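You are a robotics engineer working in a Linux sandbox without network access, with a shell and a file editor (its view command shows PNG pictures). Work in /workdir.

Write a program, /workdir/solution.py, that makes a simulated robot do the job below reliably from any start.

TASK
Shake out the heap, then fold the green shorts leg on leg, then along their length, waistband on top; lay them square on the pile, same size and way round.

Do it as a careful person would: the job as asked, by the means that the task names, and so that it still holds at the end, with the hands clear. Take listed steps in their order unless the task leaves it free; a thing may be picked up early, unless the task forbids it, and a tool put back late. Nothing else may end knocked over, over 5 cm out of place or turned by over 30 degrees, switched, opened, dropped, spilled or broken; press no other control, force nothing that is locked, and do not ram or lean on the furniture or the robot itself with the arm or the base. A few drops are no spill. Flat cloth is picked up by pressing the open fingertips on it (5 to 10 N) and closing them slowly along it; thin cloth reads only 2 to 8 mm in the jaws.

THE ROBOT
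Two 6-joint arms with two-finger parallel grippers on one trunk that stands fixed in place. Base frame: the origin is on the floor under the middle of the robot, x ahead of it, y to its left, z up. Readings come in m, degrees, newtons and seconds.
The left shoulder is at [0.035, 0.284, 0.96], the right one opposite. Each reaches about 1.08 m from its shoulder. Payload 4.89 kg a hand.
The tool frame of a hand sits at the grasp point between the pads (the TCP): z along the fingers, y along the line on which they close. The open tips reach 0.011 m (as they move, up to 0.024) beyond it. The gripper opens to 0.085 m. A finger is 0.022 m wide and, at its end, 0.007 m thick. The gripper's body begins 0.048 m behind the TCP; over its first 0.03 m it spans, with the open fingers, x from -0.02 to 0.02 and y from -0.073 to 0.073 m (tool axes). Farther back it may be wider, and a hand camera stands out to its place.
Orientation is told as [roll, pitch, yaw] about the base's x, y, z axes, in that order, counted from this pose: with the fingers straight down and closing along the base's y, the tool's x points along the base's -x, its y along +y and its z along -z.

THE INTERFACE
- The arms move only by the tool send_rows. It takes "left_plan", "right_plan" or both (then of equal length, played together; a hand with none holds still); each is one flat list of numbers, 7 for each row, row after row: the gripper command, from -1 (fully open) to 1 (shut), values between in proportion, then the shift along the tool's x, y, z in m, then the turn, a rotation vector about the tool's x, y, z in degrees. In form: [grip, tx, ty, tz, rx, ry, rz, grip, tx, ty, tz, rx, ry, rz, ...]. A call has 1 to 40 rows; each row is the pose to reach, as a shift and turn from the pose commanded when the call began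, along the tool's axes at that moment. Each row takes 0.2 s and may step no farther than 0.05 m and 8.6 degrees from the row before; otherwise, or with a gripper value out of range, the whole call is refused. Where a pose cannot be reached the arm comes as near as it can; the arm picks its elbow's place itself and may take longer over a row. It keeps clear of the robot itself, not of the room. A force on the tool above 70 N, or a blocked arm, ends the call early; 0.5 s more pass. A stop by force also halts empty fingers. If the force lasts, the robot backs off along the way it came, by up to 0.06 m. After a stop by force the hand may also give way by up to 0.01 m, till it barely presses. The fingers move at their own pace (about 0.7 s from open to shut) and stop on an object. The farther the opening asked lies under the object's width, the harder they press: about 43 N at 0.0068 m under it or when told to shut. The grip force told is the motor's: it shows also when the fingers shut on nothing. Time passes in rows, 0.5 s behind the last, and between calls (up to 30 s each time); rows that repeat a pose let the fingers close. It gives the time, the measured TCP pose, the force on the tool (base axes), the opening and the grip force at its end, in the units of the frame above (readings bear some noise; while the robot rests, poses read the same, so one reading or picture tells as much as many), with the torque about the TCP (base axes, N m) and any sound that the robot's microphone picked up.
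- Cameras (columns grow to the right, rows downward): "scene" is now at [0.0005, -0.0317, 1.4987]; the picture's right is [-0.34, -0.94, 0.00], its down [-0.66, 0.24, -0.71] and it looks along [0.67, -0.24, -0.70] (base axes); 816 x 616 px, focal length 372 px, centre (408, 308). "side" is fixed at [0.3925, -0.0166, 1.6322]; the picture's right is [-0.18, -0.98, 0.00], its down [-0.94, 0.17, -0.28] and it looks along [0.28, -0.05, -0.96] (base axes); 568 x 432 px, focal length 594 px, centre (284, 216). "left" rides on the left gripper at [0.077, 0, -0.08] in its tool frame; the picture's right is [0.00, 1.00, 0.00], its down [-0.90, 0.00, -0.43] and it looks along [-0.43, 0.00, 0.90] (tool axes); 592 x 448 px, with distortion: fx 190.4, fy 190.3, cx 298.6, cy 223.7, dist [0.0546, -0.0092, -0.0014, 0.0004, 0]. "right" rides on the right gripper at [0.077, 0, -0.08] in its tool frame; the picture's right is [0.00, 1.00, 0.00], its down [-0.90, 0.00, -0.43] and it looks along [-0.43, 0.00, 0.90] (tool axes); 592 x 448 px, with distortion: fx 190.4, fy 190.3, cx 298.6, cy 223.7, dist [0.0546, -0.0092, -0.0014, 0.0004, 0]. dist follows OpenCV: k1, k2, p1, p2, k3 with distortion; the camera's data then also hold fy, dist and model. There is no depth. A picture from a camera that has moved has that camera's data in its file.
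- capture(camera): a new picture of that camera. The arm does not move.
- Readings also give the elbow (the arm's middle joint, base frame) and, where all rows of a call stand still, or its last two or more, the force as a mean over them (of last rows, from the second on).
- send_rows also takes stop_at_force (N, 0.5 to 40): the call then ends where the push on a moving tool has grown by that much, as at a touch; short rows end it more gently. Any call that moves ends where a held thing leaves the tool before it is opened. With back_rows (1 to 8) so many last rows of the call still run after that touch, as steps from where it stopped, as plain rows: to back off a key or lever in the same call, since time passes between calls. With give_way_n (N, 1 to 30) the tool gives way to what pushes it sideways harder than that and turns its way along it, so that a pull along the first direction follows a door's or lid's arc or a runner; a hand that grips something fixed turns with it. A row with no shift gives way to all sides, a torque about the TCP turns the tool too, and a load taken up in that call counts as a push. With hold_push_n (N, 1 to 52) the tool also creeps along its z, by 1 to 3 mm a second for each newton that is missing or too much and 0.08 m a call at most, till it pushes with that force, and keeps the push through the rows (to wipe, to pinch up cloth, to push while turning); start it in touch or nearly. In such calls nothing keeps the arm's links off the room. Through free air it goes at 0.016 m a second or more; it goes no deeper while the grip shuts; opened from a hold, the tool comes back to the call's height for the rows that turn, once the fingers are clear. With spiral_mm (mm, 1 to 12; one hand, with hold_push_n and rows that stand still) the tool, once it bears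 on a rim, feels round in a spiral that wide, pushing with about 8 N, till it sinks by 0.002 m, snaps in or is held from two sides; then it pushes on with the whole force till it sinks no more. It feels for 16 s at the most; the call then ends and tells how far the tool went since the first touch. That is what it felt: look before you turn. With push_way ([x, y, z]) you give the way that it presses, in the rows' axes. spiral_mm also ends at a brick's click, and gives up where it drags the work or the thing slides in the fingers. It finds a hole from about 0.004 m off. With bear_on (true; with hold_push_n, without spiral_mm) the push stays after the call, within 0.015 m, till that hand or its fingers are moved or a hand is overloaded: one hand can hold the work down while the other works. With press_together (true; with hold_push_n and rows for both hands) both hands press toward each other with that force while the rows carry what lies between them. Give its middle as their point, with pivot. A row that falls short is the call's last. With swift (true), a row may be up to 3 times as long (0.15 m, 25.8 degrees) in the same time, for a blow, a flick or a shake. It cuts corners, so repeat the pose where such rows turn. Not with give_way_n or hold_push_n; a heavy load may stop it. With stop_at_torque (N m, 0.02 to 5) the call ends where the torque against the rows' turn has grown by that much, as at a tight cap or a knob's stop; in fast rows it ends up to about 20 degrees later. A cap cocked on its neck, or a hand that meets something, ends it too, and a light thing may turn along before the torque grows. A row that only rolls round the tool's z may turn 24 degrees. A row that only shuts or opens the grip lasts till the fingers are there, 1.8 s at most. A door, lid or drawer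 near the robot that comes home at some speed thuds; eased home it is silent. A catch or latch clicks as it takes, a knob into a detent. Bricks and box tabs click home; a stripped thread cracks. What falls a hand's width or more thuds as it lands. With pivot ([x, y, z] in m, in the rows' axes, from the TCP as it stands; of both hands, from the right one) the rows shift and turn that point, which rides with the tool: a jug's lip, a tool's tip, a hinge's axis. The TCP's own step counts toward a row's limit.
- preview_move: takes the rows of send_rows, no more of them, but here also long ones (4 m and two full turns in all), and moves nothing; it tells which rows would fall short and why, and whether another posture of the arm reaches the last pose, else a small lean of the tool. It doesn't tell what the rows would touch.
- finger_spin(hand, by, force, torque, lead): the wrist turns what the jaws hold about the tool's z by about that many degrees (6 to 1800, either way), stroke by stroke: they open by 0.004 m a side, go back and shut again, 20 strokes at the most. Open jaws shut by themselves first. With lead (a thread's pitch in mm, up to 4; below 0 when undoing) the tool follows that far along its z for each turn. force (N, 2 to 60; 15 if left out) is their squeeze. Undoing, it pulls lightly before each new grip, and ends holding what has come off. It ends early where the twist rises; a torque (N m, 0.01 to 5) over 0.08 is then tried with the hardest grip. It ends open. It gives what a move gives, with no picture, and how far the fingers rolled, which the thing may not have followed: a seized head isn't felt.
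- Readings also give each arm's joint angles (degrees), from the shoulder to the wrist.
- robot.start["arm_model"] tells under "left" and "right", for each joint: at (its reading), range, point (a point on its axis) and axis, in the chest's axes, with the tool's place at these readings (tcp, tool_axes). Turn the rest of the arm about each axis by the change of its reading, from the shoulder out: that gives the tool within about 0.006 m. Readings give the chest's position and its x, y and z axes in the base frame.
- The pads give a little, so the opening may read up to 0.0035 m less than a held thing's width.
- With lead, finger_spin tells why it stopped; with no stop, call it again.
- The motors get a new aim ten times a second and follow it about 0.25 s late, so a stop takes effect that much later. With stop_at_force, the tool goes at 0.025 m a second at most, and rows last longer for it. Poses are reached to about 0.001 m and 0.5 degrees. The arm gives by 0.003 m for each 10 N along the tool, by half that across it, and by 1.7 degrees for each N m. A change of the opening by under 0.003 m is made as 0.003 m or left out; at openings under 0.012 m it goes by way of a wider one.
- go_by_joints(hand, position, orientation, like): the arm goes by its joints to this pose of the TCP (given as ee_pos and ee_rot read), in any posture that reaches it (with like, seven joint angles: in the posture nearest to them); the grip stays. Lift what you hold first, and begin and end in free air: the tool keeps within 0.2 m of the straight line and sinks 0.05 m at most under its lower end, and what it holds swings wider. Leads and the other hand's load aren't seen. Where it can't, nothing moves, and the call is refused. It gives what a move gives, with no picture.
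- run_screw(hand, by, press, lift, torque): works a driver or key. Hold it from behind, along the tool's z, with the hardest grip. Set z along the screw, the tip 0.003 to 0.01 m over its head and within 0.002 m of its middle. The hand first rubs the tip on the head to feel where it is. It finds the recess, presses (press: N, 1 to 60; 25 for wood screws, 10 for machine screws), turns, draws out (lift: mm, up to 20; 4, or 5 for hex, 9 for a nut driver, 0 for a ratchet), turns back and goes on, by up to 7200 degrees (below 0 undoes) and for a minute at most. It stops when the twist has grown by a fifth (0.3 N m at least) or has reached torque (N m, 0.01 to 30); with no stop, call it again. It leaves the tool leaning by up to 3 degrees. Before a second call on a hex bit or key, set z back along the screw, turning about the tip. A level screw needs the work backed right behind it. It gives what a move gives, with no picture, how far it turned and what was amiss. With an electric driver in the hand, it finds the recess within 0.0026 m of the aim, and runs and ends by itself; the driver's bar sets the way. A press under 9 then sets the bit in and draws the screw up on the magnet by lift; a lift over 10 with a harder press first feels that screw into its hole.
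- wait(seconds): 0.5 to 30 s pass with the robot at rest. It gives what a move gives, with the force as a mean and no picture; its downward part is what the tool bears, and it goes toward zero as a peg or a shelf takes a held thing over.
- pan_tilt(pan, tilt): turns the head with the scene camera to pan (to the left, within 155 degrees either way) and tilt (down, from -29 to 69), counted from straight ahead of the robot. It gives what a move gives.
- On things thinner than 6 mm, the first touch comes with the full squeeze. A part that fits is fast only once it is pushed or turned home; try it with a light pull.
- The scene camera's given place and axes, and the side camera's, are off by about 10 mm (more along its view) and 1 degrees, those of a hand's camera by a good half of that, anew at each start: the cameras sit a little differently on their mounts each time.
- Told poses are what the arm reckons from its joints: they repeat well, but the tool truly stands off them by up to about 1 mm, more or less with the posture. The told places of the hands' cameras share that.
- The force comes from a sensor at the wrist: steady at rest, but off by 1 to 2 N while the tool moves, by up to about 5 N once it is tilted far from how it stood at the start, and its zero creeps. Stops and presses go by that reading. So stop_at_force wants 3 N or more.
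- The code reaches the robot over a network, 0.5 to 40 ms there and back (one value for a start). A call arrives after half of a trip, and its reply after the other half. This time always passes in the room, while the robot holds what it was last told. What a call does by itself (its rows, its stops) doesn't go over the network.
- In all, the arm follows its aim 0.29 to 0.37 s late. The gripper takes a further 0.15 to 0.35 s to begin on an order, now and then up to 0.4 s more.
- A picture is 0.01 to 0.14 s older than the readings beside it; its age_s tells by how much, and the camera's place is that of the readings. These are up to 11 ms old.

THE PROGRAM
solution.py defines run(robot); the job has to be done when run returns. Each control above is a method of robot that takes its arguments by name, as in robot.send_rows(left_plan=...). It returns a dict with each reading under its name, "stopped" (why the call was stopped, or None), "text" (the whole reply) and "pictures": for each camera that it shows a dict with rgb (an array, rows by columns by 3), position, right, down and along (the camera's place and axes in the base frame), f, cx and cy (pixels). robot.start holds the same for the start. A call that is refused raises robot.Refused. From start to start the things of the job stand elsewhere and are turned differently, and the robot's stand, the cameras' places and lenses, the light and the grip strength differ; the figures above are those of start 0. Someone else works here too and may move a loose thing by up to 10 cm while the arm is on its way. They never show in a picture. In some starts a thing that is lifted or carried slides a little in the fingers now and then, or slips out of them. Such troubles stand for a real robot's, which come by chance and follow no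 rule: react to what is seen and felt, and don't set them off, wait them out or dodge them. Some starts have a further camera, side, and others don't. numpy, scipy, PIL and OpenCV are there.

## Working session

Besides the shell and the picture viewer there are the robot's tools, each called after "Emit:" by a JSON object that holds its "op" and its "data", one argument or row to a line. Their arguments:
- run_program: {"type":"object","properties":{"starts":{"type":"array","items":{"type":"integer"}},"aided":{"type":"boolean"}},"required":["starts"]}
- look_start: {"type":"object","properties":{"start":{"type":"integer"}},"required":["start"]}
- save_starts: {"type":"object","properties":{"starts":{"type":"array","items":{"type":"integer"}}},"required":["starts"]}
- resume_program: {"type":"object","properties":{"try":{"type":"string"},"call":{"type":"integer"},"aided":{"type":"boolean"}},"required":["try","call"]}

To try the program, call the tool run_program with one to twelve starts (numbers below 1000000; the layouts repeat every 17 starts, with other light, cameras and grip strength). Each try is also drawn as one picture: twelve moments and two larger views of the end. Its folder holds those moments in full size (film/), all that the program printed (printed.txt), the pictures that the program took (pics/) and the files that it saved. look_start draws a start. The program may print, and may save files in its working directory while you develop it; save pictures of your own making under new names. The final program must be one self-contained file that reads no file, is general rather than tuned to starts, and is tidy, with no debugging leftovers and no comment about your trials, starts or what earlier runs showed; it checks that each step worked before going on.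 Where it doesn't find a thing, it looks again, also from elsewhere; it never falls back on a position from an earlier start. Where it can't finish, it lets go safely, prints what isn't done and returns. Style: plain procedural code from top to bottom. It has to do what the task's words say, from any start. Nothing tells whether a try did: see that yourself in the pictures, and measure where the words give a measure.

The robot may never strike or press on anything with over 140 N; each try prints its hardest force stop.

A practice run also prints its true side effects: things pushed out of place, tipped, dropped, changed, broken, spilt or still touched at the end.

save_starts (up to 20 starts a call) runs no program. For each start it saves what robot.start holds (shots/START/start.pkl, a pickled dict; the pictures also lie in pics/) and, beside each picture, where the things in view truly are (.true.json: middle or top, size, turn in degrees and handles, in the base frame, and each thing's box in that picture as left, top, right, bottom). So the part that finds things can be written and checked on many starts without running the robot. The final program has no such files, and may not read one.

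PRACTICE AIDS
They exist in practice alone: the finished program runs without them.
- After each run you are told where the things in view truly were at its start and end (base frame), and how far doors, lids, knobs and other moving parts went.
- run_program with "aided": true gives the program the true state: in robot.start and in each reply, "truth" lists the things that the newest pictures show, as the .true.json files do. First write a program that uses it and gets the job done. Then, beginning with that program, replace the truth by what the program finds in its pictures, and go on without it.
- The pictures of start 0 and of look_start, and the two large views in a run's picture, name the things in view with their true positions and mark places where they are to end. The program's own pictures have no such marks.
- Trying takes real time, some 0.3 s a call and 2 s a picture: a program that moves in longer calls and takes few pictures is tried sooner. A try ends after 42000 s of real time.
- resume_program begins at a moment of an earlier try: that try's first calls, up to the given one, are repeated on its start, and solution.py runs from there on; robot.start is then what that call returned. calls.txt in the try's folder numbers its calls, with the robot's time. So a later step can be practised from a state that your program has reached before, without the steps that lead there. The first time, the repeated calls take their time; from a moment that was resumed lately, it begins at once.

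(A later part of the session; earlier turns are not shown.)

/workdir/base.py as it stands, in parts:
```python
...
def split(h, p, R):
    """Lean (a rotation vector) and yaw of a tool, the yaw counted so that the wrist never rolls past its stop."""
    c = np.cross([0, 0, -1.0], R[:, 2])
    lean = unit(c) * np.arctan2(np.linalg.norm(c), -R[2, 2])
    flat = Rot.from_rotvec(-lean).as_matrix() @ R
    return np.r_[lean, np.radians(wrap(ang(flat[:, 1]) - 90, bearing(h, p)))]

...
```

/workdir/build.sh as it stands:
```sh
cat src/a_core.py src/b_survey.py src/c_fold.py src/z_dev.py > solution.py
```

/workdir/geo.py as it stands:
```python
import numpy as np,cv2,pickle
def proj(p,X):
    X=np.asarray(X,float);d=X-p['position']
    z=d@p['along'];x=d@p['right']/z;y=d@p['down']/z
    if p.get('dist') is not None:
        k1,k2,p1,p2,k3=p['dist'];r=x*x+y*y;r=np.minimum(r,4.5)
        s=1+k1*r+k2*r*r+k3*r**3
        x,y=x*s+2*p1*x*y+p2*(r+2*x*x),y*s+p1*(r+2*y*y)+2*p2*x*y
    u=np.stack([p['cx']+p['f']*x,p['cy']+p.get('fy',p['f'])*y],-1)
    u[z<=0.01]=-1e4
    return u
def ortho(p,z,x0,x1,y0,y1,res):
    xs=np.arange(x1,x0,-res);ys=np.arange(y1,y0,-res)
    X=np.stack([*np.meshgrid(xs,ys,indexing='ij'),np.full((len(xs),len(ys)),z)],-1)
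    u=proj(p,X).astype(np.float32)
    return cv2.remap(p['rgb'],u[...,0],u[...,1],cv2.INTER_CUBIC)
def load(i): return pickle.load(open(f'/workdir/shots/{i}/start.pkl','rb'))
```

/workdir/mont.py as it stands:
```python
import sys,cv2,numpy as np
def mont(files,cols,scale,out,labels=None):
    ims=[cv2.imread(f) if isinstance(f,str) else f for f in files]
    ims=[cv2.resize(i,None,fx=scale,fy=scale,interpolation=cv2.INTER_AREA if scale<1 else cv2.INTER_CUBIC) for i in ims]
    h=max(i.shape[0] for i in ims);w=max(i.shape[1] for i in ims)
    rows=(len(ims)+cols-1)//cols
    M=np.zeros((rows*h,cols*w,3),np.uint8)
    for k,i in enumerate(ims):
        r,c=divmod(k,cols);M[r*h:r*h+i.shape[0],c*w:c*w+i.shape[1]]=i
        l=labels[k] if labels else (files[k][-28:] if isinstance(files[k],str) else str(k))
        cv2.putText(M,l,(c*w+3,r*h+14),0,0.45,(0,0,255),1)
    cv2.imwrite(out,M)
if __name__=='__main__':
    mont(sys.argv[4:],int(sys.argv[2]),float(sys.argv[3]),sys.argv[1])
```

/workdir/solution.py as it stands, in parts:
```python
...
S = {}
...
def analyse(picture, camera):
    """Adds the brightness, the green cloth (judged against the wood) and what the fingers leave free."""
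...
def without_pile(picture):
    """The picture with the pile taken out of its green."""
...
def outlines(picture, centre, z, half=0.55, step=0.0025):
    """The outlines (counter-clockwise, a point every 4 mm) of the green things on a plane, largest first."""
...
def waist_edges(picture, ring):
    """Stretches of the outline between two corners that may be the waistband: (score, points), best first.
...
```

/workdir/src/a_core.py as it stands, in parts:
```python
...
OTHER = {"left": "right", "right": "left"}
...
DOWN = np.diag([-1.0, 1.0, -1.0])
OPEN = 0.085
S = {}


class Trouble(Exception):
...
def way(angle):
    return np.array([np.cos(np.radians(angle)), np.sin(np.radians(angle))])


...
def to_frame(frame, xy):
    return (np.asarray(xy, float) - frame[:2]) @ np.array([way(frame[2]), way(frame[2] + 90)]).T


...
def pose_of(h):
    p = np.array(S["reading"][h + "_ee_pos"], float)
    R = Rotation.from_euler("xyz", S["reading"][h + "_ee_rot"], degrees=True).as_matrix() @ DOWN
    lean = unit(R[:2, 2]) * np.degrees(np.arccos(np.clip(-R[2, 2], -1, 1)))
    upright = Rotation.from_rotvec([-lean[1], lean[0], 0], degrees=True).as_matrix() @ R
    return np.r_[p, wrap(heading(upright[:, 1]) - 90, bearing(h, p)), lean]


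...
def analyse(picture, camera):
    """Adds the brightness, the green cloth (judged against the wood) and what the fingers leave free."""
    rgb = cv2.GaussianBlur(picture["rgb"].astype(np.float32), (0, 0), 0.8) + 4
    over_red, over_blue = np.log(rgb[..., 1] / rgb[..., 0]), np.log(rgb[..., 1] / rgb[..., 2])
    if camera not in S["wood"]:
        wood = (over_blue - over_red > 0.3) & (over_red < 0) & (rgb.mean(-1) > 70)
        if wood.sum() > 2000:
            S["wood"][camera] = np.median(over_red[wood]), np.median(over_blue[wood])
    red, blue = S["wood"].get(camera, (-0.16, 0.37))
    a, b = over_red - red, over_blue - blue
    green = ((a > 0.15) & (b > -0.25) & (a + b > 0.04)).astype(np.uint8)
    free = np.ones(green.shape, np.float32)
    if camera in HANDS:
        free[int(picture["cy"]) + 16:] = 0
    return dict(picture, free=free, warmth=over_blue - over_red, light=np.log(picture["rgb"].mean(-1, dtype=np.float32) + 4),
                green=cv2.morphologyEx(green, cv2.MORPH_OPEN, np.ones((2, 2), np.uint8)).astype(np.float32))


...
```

```bash
cd /workdir && grep -h -A1 -E "^\[(at|pinched)" runs/008_start1/log.txt runs/008_start16/log.txt | grep -v "^--" | sed 's/real [0-9]* //; s/neck.*//' | cut -c1-260 | awk 'NR%4!=0' | head -48
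```

```text
[at] t 28.2 | l [0.808, 0.092, 0.771, 61.0, 0.097, 0.175] f [-0.7, -0.3, 2.5] w 0.0505 | r [0.519, -0.379, 1.101, 45.0, -0.283, 0.0] f [0.5, 0.2, 0.0] w 0.0851
    H [[0.72, 0.015, 0.741], [0.721, -0.102, 0.741]] W [[0.829, -0.121, 0.745], [0.861, 0.027, 0.743]] 
[pinched] t 31.3 | l [0.808, 0.093, 0.773, 61.2, 0.0, 0.0] f [-1.9, 0.6, 7.5] w 0.0043 | r [0.519, -0.379, 1.102, 45.0, -0.212, -0.071] f [0.2, 0.1, -0.2] w 0.0851
[at] t 45.2 | l [0.855, 0.349, 1.115, -49.7, -0.153, -0.129] f [-0.6, -0.5, -2.0] w 0.0040 | r [0.769, 0.089, 0.766, 61.0, 0.136, 0.039] f [0.3, -0.3, 0.5] w 0.0505
    H [[0.903, 0.298, 0.951], [0.749, 0.051, 0.755]] W [[0.696, 0.166, 0.748], [0.758, 0.31, 0.853]] 
[pinched] t 52.7 | l [0.855, 0.349, 1.115, -49.7, -0.153, -0.129] f [-0.5, -0.2, -2.1] w 0.0040 | r [0.77, 0.089, 0.767, 61.0, 0.272, 0.078] f [0.4, -0.3, 7.1] w 0.0026
[at] t 76.6 | l [0.814, 0.377, 0.772, -131.8, -0.157, 0.275] f [-1.5, 0.8, 10.6] w 0.0413 | r [0.65, 0.11, 0.768, 71.9, -0.157, -0.159] f [0.3, 0.0, 0.5] w 0.0403
    H [[1.031, 0.234, 0.742], [0.933, -0.166, 0.782]] W [[0.623, 0.094, 0.741], [0.816, 0.413, 0.748]] 
[pinched] t 83.8 | l [0.814, 0.377, 0.767, -131.7, -0.299, 0.266] f [-0.6, -0.3, 6.6] w 0.0000 | r [0.651, 0.11, 0.767, 71.7, 0.506, -0.062] f [2.4, 0.1, 7.3] w 0.0089
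[at] t 110.2 | l [0.729, 0.19, 0.768, -76.6, 0.148, 0.241] f [-0.2, -0.7, 0.3] w 0.0396 | r [0.794, -0.114, 0.767, 108.3, -0.032, -0.221] f [0.3, 0.1, 1.8] w 0.0403
    H [[1.014, 0.22, 0.742], [0.778, -0.031, 0.741]] W [[0.77, -0.115, 0.741], [0.701, 0.206, 0.744]] 
[pinched] t 114.0 | l [0.729, 0.19, 0.768, -76.7, 0.389, 0.092] f [-1.5, -0.5, 6.1] w 0.0033 | r [0.794, -0.113, 0.767, 108.3, 0.126, -0.064] f [-0.4, -0.4, 6.4] w 0.0063
[at] t 155.9 | l [0.914, 0.088, 0.85, -6.831, 6.991, -1.338] f [0.4, -0.5, -0.1] w 0.0851 | r [0.506, 0.135, 0.826, -6.7, 0.076, -0.21] f [0.5, -0.1, 0.0] w 0.0399
    H [[0.983, 0.356, 0.758], [0.922, -0.163, 0.755]] W [[0.509, -0.034, 0.741], [0.516, 0.314, 0.744]] 
[pinched] t 158.7 | l [0.916, 0.088, 0.834, -6.831, 6.891, -1.327] f [0.1, -0.2, -0.1] w 0.0000 | r [0.506, 0.135, 0.81, -6.7, 0.076, -0.21] f [0.4, -0.4, 0.2] w 0.0000
[at] t 26.6 | l [0.828, 0.174, 0.77, 42.7, 0.209, -0.079] f [-0.3, -1.0, 1.4] w 0.0504 | r [0.52, -0.43, 1.101, 45.0, -0.212, -0.212] f [0.1, -0.1, 0.5] w 0.0853
    H [[0.741, 0.118, 0.741], [0.699, 0.008, 0.741]] W [[0.793, -0.049, 0.745], [0.877, 0.077, 0.743]] 
[pinched] t 29.5 | l [0.828, 0.174, 0.767, 42.5, 0.203, -0.221] f [-2.4, 0.7, 8.8] w 0.0084 | r [0.52, -0.43, 1.101, 45.0, -0.212, -0.212] f [0.4, 0.0, 0.5] w 0.0853
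[at] t 44.2 | l [0.76, 0.309, 1.116, -49.7, 0.27, -0.164] f [-0.5, -0.7, -1.2] w 0.0067 | r [0.713, 0.086, 0.766, 91.9, 0.1, 0.003] f [-0.1, 0.4, 1.6] w 0.0504
    H [[0.791, 0.299, 1.016], [0.745, 0.135, 0.741]] W [[0.714, 0.054, 0.746], [0.759, 0.326, 0.849]] 
[pinched] t 47.5 | l [0.759, 0.308, 1.116, -49.7, 0.27, -0.164] f [-0.6, -1.1, -1.3] w 0.0067 | r [0.713, 0.086, 0.767, 91.8, 0.1, 0.003] f [-0.8, -0.1, 6.9] w 0.0053
[at] t 70.8 | l [0.519, 0.469, 1.101, -45.0, -0.212, -0.071] f [-0.9, -0.7, 0.5] w 0.0853 | r [0.646, -0.006, 0.77, 12.9, -0.24, 0.15] f [0.4, 0.6, 0.9] w 0.0500
    H [[1.011, 0.243, 0.741], [0.613, -0.024, 0.751]] W [[1.049, -0.199, 0.754], [0.908, 0.085, 0.741]] 
[pinched] t 75.0 | l [0.519, 0.469, 1.101, -45.0, -0.212, -0.071] f [-0.7, -0.7, 0.5] w 0.0853 | r [0.647, -0.005, 0.766, 13.0, 0.15, 0.24] f [1.5, 0.2, 6.7] w 0.0023
[at] t 89.0 | l [0.746, 0.188, 0.766, -46.6, 0.008, 0.283] f [-0.6, -0.7, 1.2] w 0.0500 | r [0.826, -0.237, 1.156, 50.284, 5.105, 0.833] f [0.0, 0.6, -0.7] w 0.0023
    H [[0.727, 0.186, 0.742], [0.799, -0.251, 1.145]] W [[0.805, -0.204, 0.734], [0.836, 0.123, 0.741]] 
[pinched] t 92.0 | l [0.747, 0.187, 0.769, -46.5, 0.0, 0.0] f [-1.0, -2.0, 9.2] w 0.0080 | r [0.826, -0.237, 1.156, 50.284, 5.105, 0.833] f [-0.1, 0.9, -0.6] w 0.0023
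[at] t 116.2 | l [0.645, 0.237, 0.768, -103.8, 0.17, -0.145] f [-0.5, -0.9, 0.9] w 0.0397 | r [0.639, -0.078, 0.768, 101.5, -0.118, 0.078] f [-0.1, 0.1, 1.1] w 0.0403
    H [[0.987, 0.305, 0.743], [1.025, -0.226, 0.699]] W [[0.616, -0.121, 0.748], [0.631, 0.254, 0.752]] 
[pinched] t 123.4 | l [0.645, 0.237, 0.768, -103.999, 0.121, -0.339] f [0.1, -1.0, 6.9] w 0.0040 | r [0.639, -0.077, 0.767, 101.5, 0.156, 0.236] f [1.2, -0.1, 6.8] w 0.0053
[at] t 154.2 | l [0.958, 0.033, 0.76, -9.282, 19.754, -3.131] f [-0.2, -0.6, -0.1] w 0.0853 | r [0.55, 0.098, 0.768, -9.0, 0.296, -0.047] f [-0.1, 0.8, 1.1] w 0.0403
    H [[1.041, 0.298, 0.752], [0.935, -0.192, 0.64]] W [[0.558, -0.096, 0.741], [0.58, 0.271, 0.748]] 
[pinched] t 157.4 | l [0.958, 0.033, 0.768, -9.282, 19.951, -3.164] f [1.9, 0.3, 9.5] w 0.0000 | r [0.551, 0.099, 0.766, -9.0, 0.031, 0.198] f [-0.4, -0.4, 7.0] w 0.0084
[at] t 189.7 | l [0.521, 0.471, 1.099, -45.3, 0.142, 0.141] f [-0.6, -0.5, 0.9] w 0.0853 | r [0.843, -0.163, 0.771, 92.6, -0.009, 0.2] f [-0.2, 0.6, 1.4] w 0.0504
    H [[1.048, 0.266, 0.75], [0.849, -0.215, 0.717]] W [[0.778, 0.047, 0.756], [0.786, 0.054, 0.773]] 
[pinched] t 197.6 | l [0.521, 0.471, 1.099, -45.3, 0.142, 0.141] f [-0.6, -0.6, 1.0] w 0.0853 | r [0.844, -0.162, 0.766, 92.601, 0.413, -0.282] f [-1.3, 0.4, 6.8] w 0.0063
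[at] t 212.4 | l [0.889, 0.173, 0.766, -111.9, -0.019, -0.316] f [-0.8, -0.9, 1.9] w 0.0504 | r [0.826, -0.238, 1.137, 50.1, 0.205, 0.089] f [0.1, 1.2, -0.5] w 0.0032
    H [[0.865, 0.076, 0.741], [0.789, -0.287, 1.097]] W [[0.746, -0.151, 0.741], [0.724, 0.079, 0.743]] 
[pinched] t 219.7 | l [0.89, 0.173, 0.768, -111.7, -0.018, -0.316] f [-0.2, -0.8, 7.5] w 0.0076 | r [0.826, -0.239, 1.137, 50.1, 0.205, 0.089] f [-0.4, 0.8, -0.7] w 0.0032
[at] t 244.7 | l [0.792, 0.298, 0.768, -128.799, -0.046, 0.422] f [-0.3, -0.9, 0.2] w 0.0399 | r [0.675, -0.007, 0.768, 78.0, 0.293, -0.062] f [0.2, 0.1, 1.7] w 0.0403
    H [[0.972, 0.267, 0.752], [1.02, -0.192, 0.631]] W [[0.646, -0.034, 0.749], [0.784, 0.304, 0.749]] 
[pinched] t 252.0 | l [0.793, 0.298, 0.768, -128.901, 0.407, 0.186] f [-0.8, -0.2, 6.5] w 0.0044 | r [0.677, -0.006, 0.768, 78.199, 0.432, 0.114] f [2.0, 0.2, 6.7] w 0.0040
```

```bash
cd /workdir && cat > tmp/tw.py <<'EOF'
import sys;sys.path.insert(0,'/workdir')
from solution import *
import solution as so,glob
from geo import ortho
from mont import mont
ims=[];lab=[]
for f in sorted(glob.glob('runs/008_start*/snap_*_[lr]*_edge.pkl')):
    raw=pickle.load(open(f,'rb'));cam='left' if 'left' in f else 'right'
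    S.clear();S.update(raw['S'])
    p=without_pile(analyse(raw,cam));t=raw['truth']
    d=p['along']-0.5*p['down'];c=(p['position']+d*(0.745-p['position'][2])/d[2])[:2]
    rings=outlines(p,c,.745,.32,.002)
    E=waist_edges(p,rings[0]) if rings else []
    if not E or E[0][0]<.4: continue
    s,e=E[0];W=np.array(t['own_corners'])[2:,:2]
    err=np.linalg.norm(e[[0,-1],None]-W,axis=2).min(1)
    b=(c[0]-.3,c[0]+.3,c[1]-.3,c[1]+.3);res=.002
    im=ortho(raw,.745,*b,res)[...,::-1].copy()
    px=lambda q:(int((b[3]-q[1])/res),int((b[1]-q[0])/res))
    for q in e[[0,-1]]: cv2.circle(im,px(q),5,(0,0,255),1)
    for q in W: cv2.circle(im,px(q),3,(255,0,0),-1)
    ims.append(im);lab.append('%s %s %.2f %.0f'%(f.split('/')[1][9:],f.split('snap_')[1][:2],s,err.max()*100))
mont(ims,6,1,'tmp/a.png',lab)
EOF
python tmp/tw.py
```

```text
(no output)
```

View /workdir/tmp/a.png

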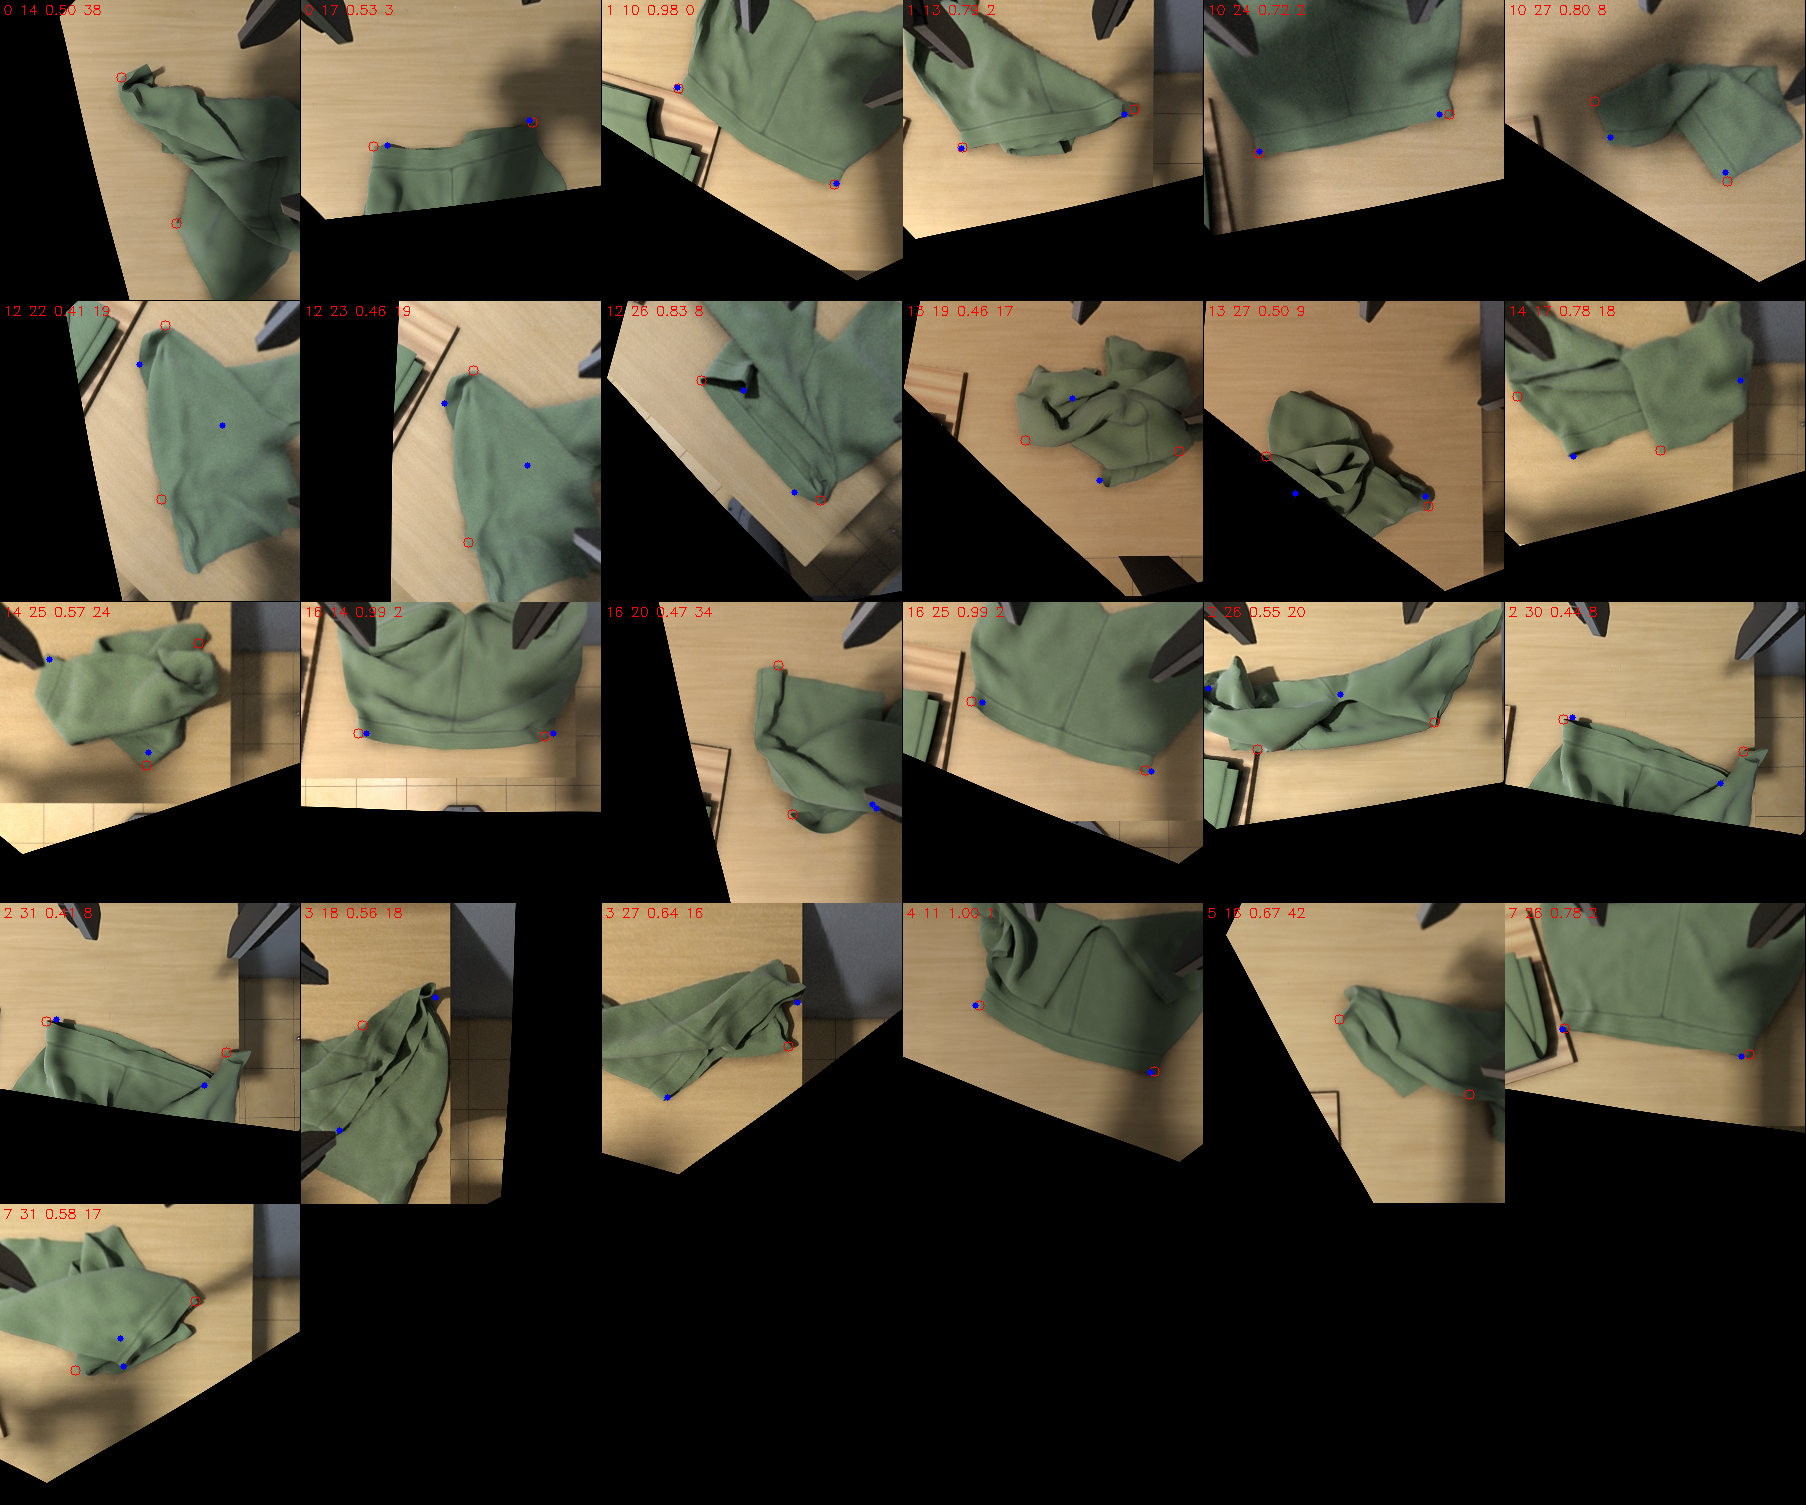

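```bash
cd /workdir && python - <<'EOF'
import json,glob,pickle,sys
import numpy as np
for t in json.load(open('shots/3/pics/000_scene.true.json'))['things']: print(t)
EOF
python - <<'EOF'
import re
s=open('/workdir/src/a_core.py').read()
s=s.replace('''        free[int(picture["cy"]) + 16:] = 0
''','''        outline = np.vstack([FINGERS, FINGERS[::-1] * [-1, 1]]) * picture["f"] + [picture["cx"], picture["cy"]]
        cv2.fillPoly(free, [outline.astype(np.int32)], 0)
''')
s=s.replace('''OPEN = 0.085
''','''OPEN = 0.085
# What the open gripper hides of the right half of its camera's picture, in focal lengths.
FINGERS = np.array([[0.26, 0.6], [0.26, 0.11], [0.5, 0.11], [2.0, 0.9], [2.0, 2.0]])
''')
open('/workdir/src/a_core.py','w').write(s)
EOF
sh build.sh; cat > tmp/tt.py <<'EOF'
import sys;sys.path.insert(0,'/workdir')
from solution import *
import glob
from mont import mont
ims=[];lab=[]
for f in sorted(glob.glob('runs/008_start*/snap_*_[lr]*_hang.pkl'))[:60]:
    raw=pickle.load(open(f,'rb'));cam='left' if 'left' in f else 'right'
    S.clear();S.update(raw['S']);S['reading']=raw['reading']
    p=without_pile(analyse(raw,cam));me=pose_of(cam);o=pose_of(OTHER[cam])
    fr=np.r_[me[:2],me[3]];rings=outlines(p,me[:2]+.1*way(me[3]),.744,.35)
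    uv=to_frame(fr,rings[0]) if rings else np.full((1,2),np.nan)
    t=raw['truth'];C=np.array(t['own_corners']);k=np.argmin(to_frame(fr,C[:,:2])[:,0]);tip=uv[np.argmin(uv[:,0])]
    print(f[14:28],'h %.2f'%(o[2]-.74),'tip',tip.round(2),'HHWW'[k],to_frame(fr,C[k,:2]).round(2),C[k,2],'held','HHWW'[np.argmin(np.linalg.norm(C-o[:3],axis=1))],np.linalg.norm(C-o[:3],axis=1).min().round(2))
    im=raw['rgb'][...,::-1].copy();im[p['free']==0,2]+=70;ims.append(im)
mont(ims[::5],4,.6,'tmp/a.png')
EOF
python tmp/tt.py
```

```text
{'name': 'green hiking shorts', 'centre': [0.692, -0.054, 0.773], 'corners': [[0.564, -0.032, 0.743], [0.641, -0.179, 0.748], [0.781, -0.158, 0.75], [0.776, 0.045, 0.742]], 'top_z': 0.86, 'own_corners': [[0.652, -0.026, 0.741], [0.611, -0.136, 0.741], [0.705, -0.192, 0.745], [0.788, -0.066, 0.743]], 'lies_open': 0.19, 'neck': [0.681, -0.133, 0.741], 'box': [370, 270, 475, 355]}
{'name': 'folded green shorts', 'centre': [0.663, 0.394, 0.773], 'size': [0.317, 0.278, 0.016], 'yaw': -78.0, 'tilt': 0, 'foot_top_z': [0.765, 0.781], 'box': [144, 278, 291, 377]}
{'name': 'folded green shorts', 'centre': [0.657, 0.399, 0.757], 'size': [0.317, 0.278, 0.016], 'yaw': -80.0, 'tilt': 0, 'foot_top_z': [0.746, 0.767], 'box': [143, 282, 283, 377]}
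{'name': 'pile board', 'centre': [0.665, 0.4, 0.744], 'size': [0.34, 0.32, 0.009], 'yaw': -79.0, 'tilt': 0, 'foot_top_z': [0.74, 0.749], 'box': [137, 270, 303, 396]}
0/snap_07_righ h 0.48 tip [0.26 0.11] H [0.31 0.07] 0.741 held H 0.1
0/snap_11_righ h 0.43 tip [ 0.05 -0.06] W [0.05 0.04] 0.742 held H 0.11
1/snap_07_righ h 0.38 tip [0.02 0.03] H [0.01 0.03] 0.756 held H 0.18
10/snap_07_lef h 0.11 tip [0.16 0.01] W [0.15 0.  ] 0.749 held H 0.12
10/snap_11_lef h 0.41 tip [ 0.05 -0.06] H [ 0.08 -0.08] 0.742 held W 0.06
10/snap_18_rig h 0.33 tip [-0.14 -0.05] H [-0.12 -0.04] 0.753 held H 0.03
10/snap_20_lef h 0.48 tip [-0.1  0. ] H [-0.06  0.11] 0.744 held H 0.02
10/snap_33_lef h 0.42 tip [0.15 0.01] H [0.14 0.01] 0.748 held W 0.08
12/snap_07_lef h 0.45 tip [0.1 0. ] H [0.09 0.01] 0.743 held H 0.13
12/snap_10_lef h 0.40 tip [ 0.09 -0.01] H [ 0.08 -0.01] 0.748 held H 0.05
12/snap_13_lef h 0.45 tip [ 0.3  -0.07] H [ 0.29 -0.1 ] 0.741 held H 0.17
12/snap_17_lef h 0.33 tip [-0.02  0.04] W [-0.03  0.05] 0.745 held H 0.22
12/snap_19_rig h 0.38 tip [-0.12 -0.05] H [-0.13 -0.05] 0.755 held W 0.06
13/snap_07_rig h 0.14 tip [0.17 0.1 ] H [0.17 0.14] 0.742 held H 0.12
13/snap_11_rig h 0.43 tip [-0.09 -0.06] W [-0.09 -0.04] 0.748 held H 0.06
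13/snap_16_rig h 0.55 tip [ 0.18 -0.03] H [ 0.16 -0.03] 0.754 held H 0.05
13/snap_25_rig h 0.55 tip [ 0.14 -0.07] H [ 0.13 -0.06] 0.741 held H 0.04
14/snap_07_rig h 0.42 tip [0.15 0.01] H [0.14 0.  ] 0.754 held H 0.1
14/snap_11_rig h 0.33 tip [0.08 0.01] H [ 0.1  -0.03] 0.741 held H 0.05
14/snap_13_lef h 0.41 tip [-0.1   0.01] H [-0.1 -0. ] 0.747 held W 0.23
14/snap_23_lef h 0.51 tip [0.13 0.09] H [0.13 0.07] 0.741 held H 0.07
14/snap_29_lef h 0.29 tip [-0.07  0.1 ] H [-0.04  0.13] 0.741 held H 0.06
14/snap_31_rig h 0.48 tip [-0.06 -0.05] H [-0.07 -0.05] 0.748 held H 0.05
16/snap_07_rig h 0.38 tip [0.06 0.05] W [0.06 0.05] 0.747 held H 0.11
16/snap_11_lef h 0.42 tip [-0.14  0.02] H [-0.12  0.01] 0.743 held H 0.03
16/snap_22_lef h 0.40 tip [-0.09  0.19] W [-0.01 -0.01] 0.743 held H 0.07
2/snap_07_righ h 0.40 tip [0.12 0.05] W [ 0.13 -0.03] 0.745 held H 0.1
2/snap_11_left h 0.33 tip [ 0.13 -0.09] H [ 0.13 -0.11] 0.741 held W 0.17
2/snap_14_righ h 0.37 tip [-0.04  0.09] H [0.02 0.03] 0.741 held H 0.15
2/snap_16_left h 0.43 tip [-0.03 -0.01] H [-0.    0.01] 0.742 held H 0.08
2/snap_22_righ h 0.46 tip [0.04 0.06] H [0.04 0.06] 0.762 held W 0.07
2/snap_34_righ h 0.41 tip [0.01 0.05] H [0.03 0.06] 0.741 held H 0.06
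3/snap_07_righ h 0.41 tip [0.12 0.  ] W [ 0.11 -0.01] 0.745 held H 0.1
3/snap_11_left h 0.24 tip [-0.04 -0.09] H [-0.05 -0.09] 0.743 held W 0.11
3/snap_15_righ h 0.46 tip [-0.05 -0.06] W [-0.05 -0.07] 0.754 held H 0.03
3/snap_23_righ h 0.43 tip [-0.01 -0.06] W [-0.02 -0.06] 0.748 held H 0.07
4/snap_07_righ h 0.39 tip [0.04 0.03] W [ 0.08 -0.05] 0.746 held H 0.11
5/snap_07_righ h 0.43 tip [0.17 0.01] W [ 0.15 -0.  ] 0.743 held H 0.1
5/snap_11_left h 0.34 tip [-0.04  0.04] H [-0.02  0.09] 0.746 held W 0.14
5/snap_13_righ h 0.45 tip [-0.02 -0.09] W [-0.03 -0.09] 0.761 held H 0.05
5/snap_20_righ h 0.43 tip [-0.08 -0.07] W [-0.08 -0.06] 0.742 held H 0.04
5/snap_26_righ h 0.47 tip [-0.03 -0.09] W [-0.03 -0.08] 0.747 held H 0.01
5/snap_30_left h 0.45 tip [-0.04 -0.04] W [-0.02  0.09] 0.741 held H 0.06
7/snap_07_righ h 0.11 tip [ 0.12 -0.  ] H [ 0.22 -0.12] 0.741 held W 0.14
7/snap_11_left h 0.33 tip [0.03 0.06] W [0.01 0.09] 0.78 held H 0.23
7/snap_13_righ h 0.44 tip [0.04 0.01] H [0.03 0.01] 0.755 held W 0.06
7/snap_21_left h 0.36 tip [-0.06  0.13] H [-0.07  0.13] 0.751 held H 0.12
7/snap_23_righ h 0.51 tip [ 0.01 -0.  ] H [ 0. -0.] 0.753 held H 0.04
```

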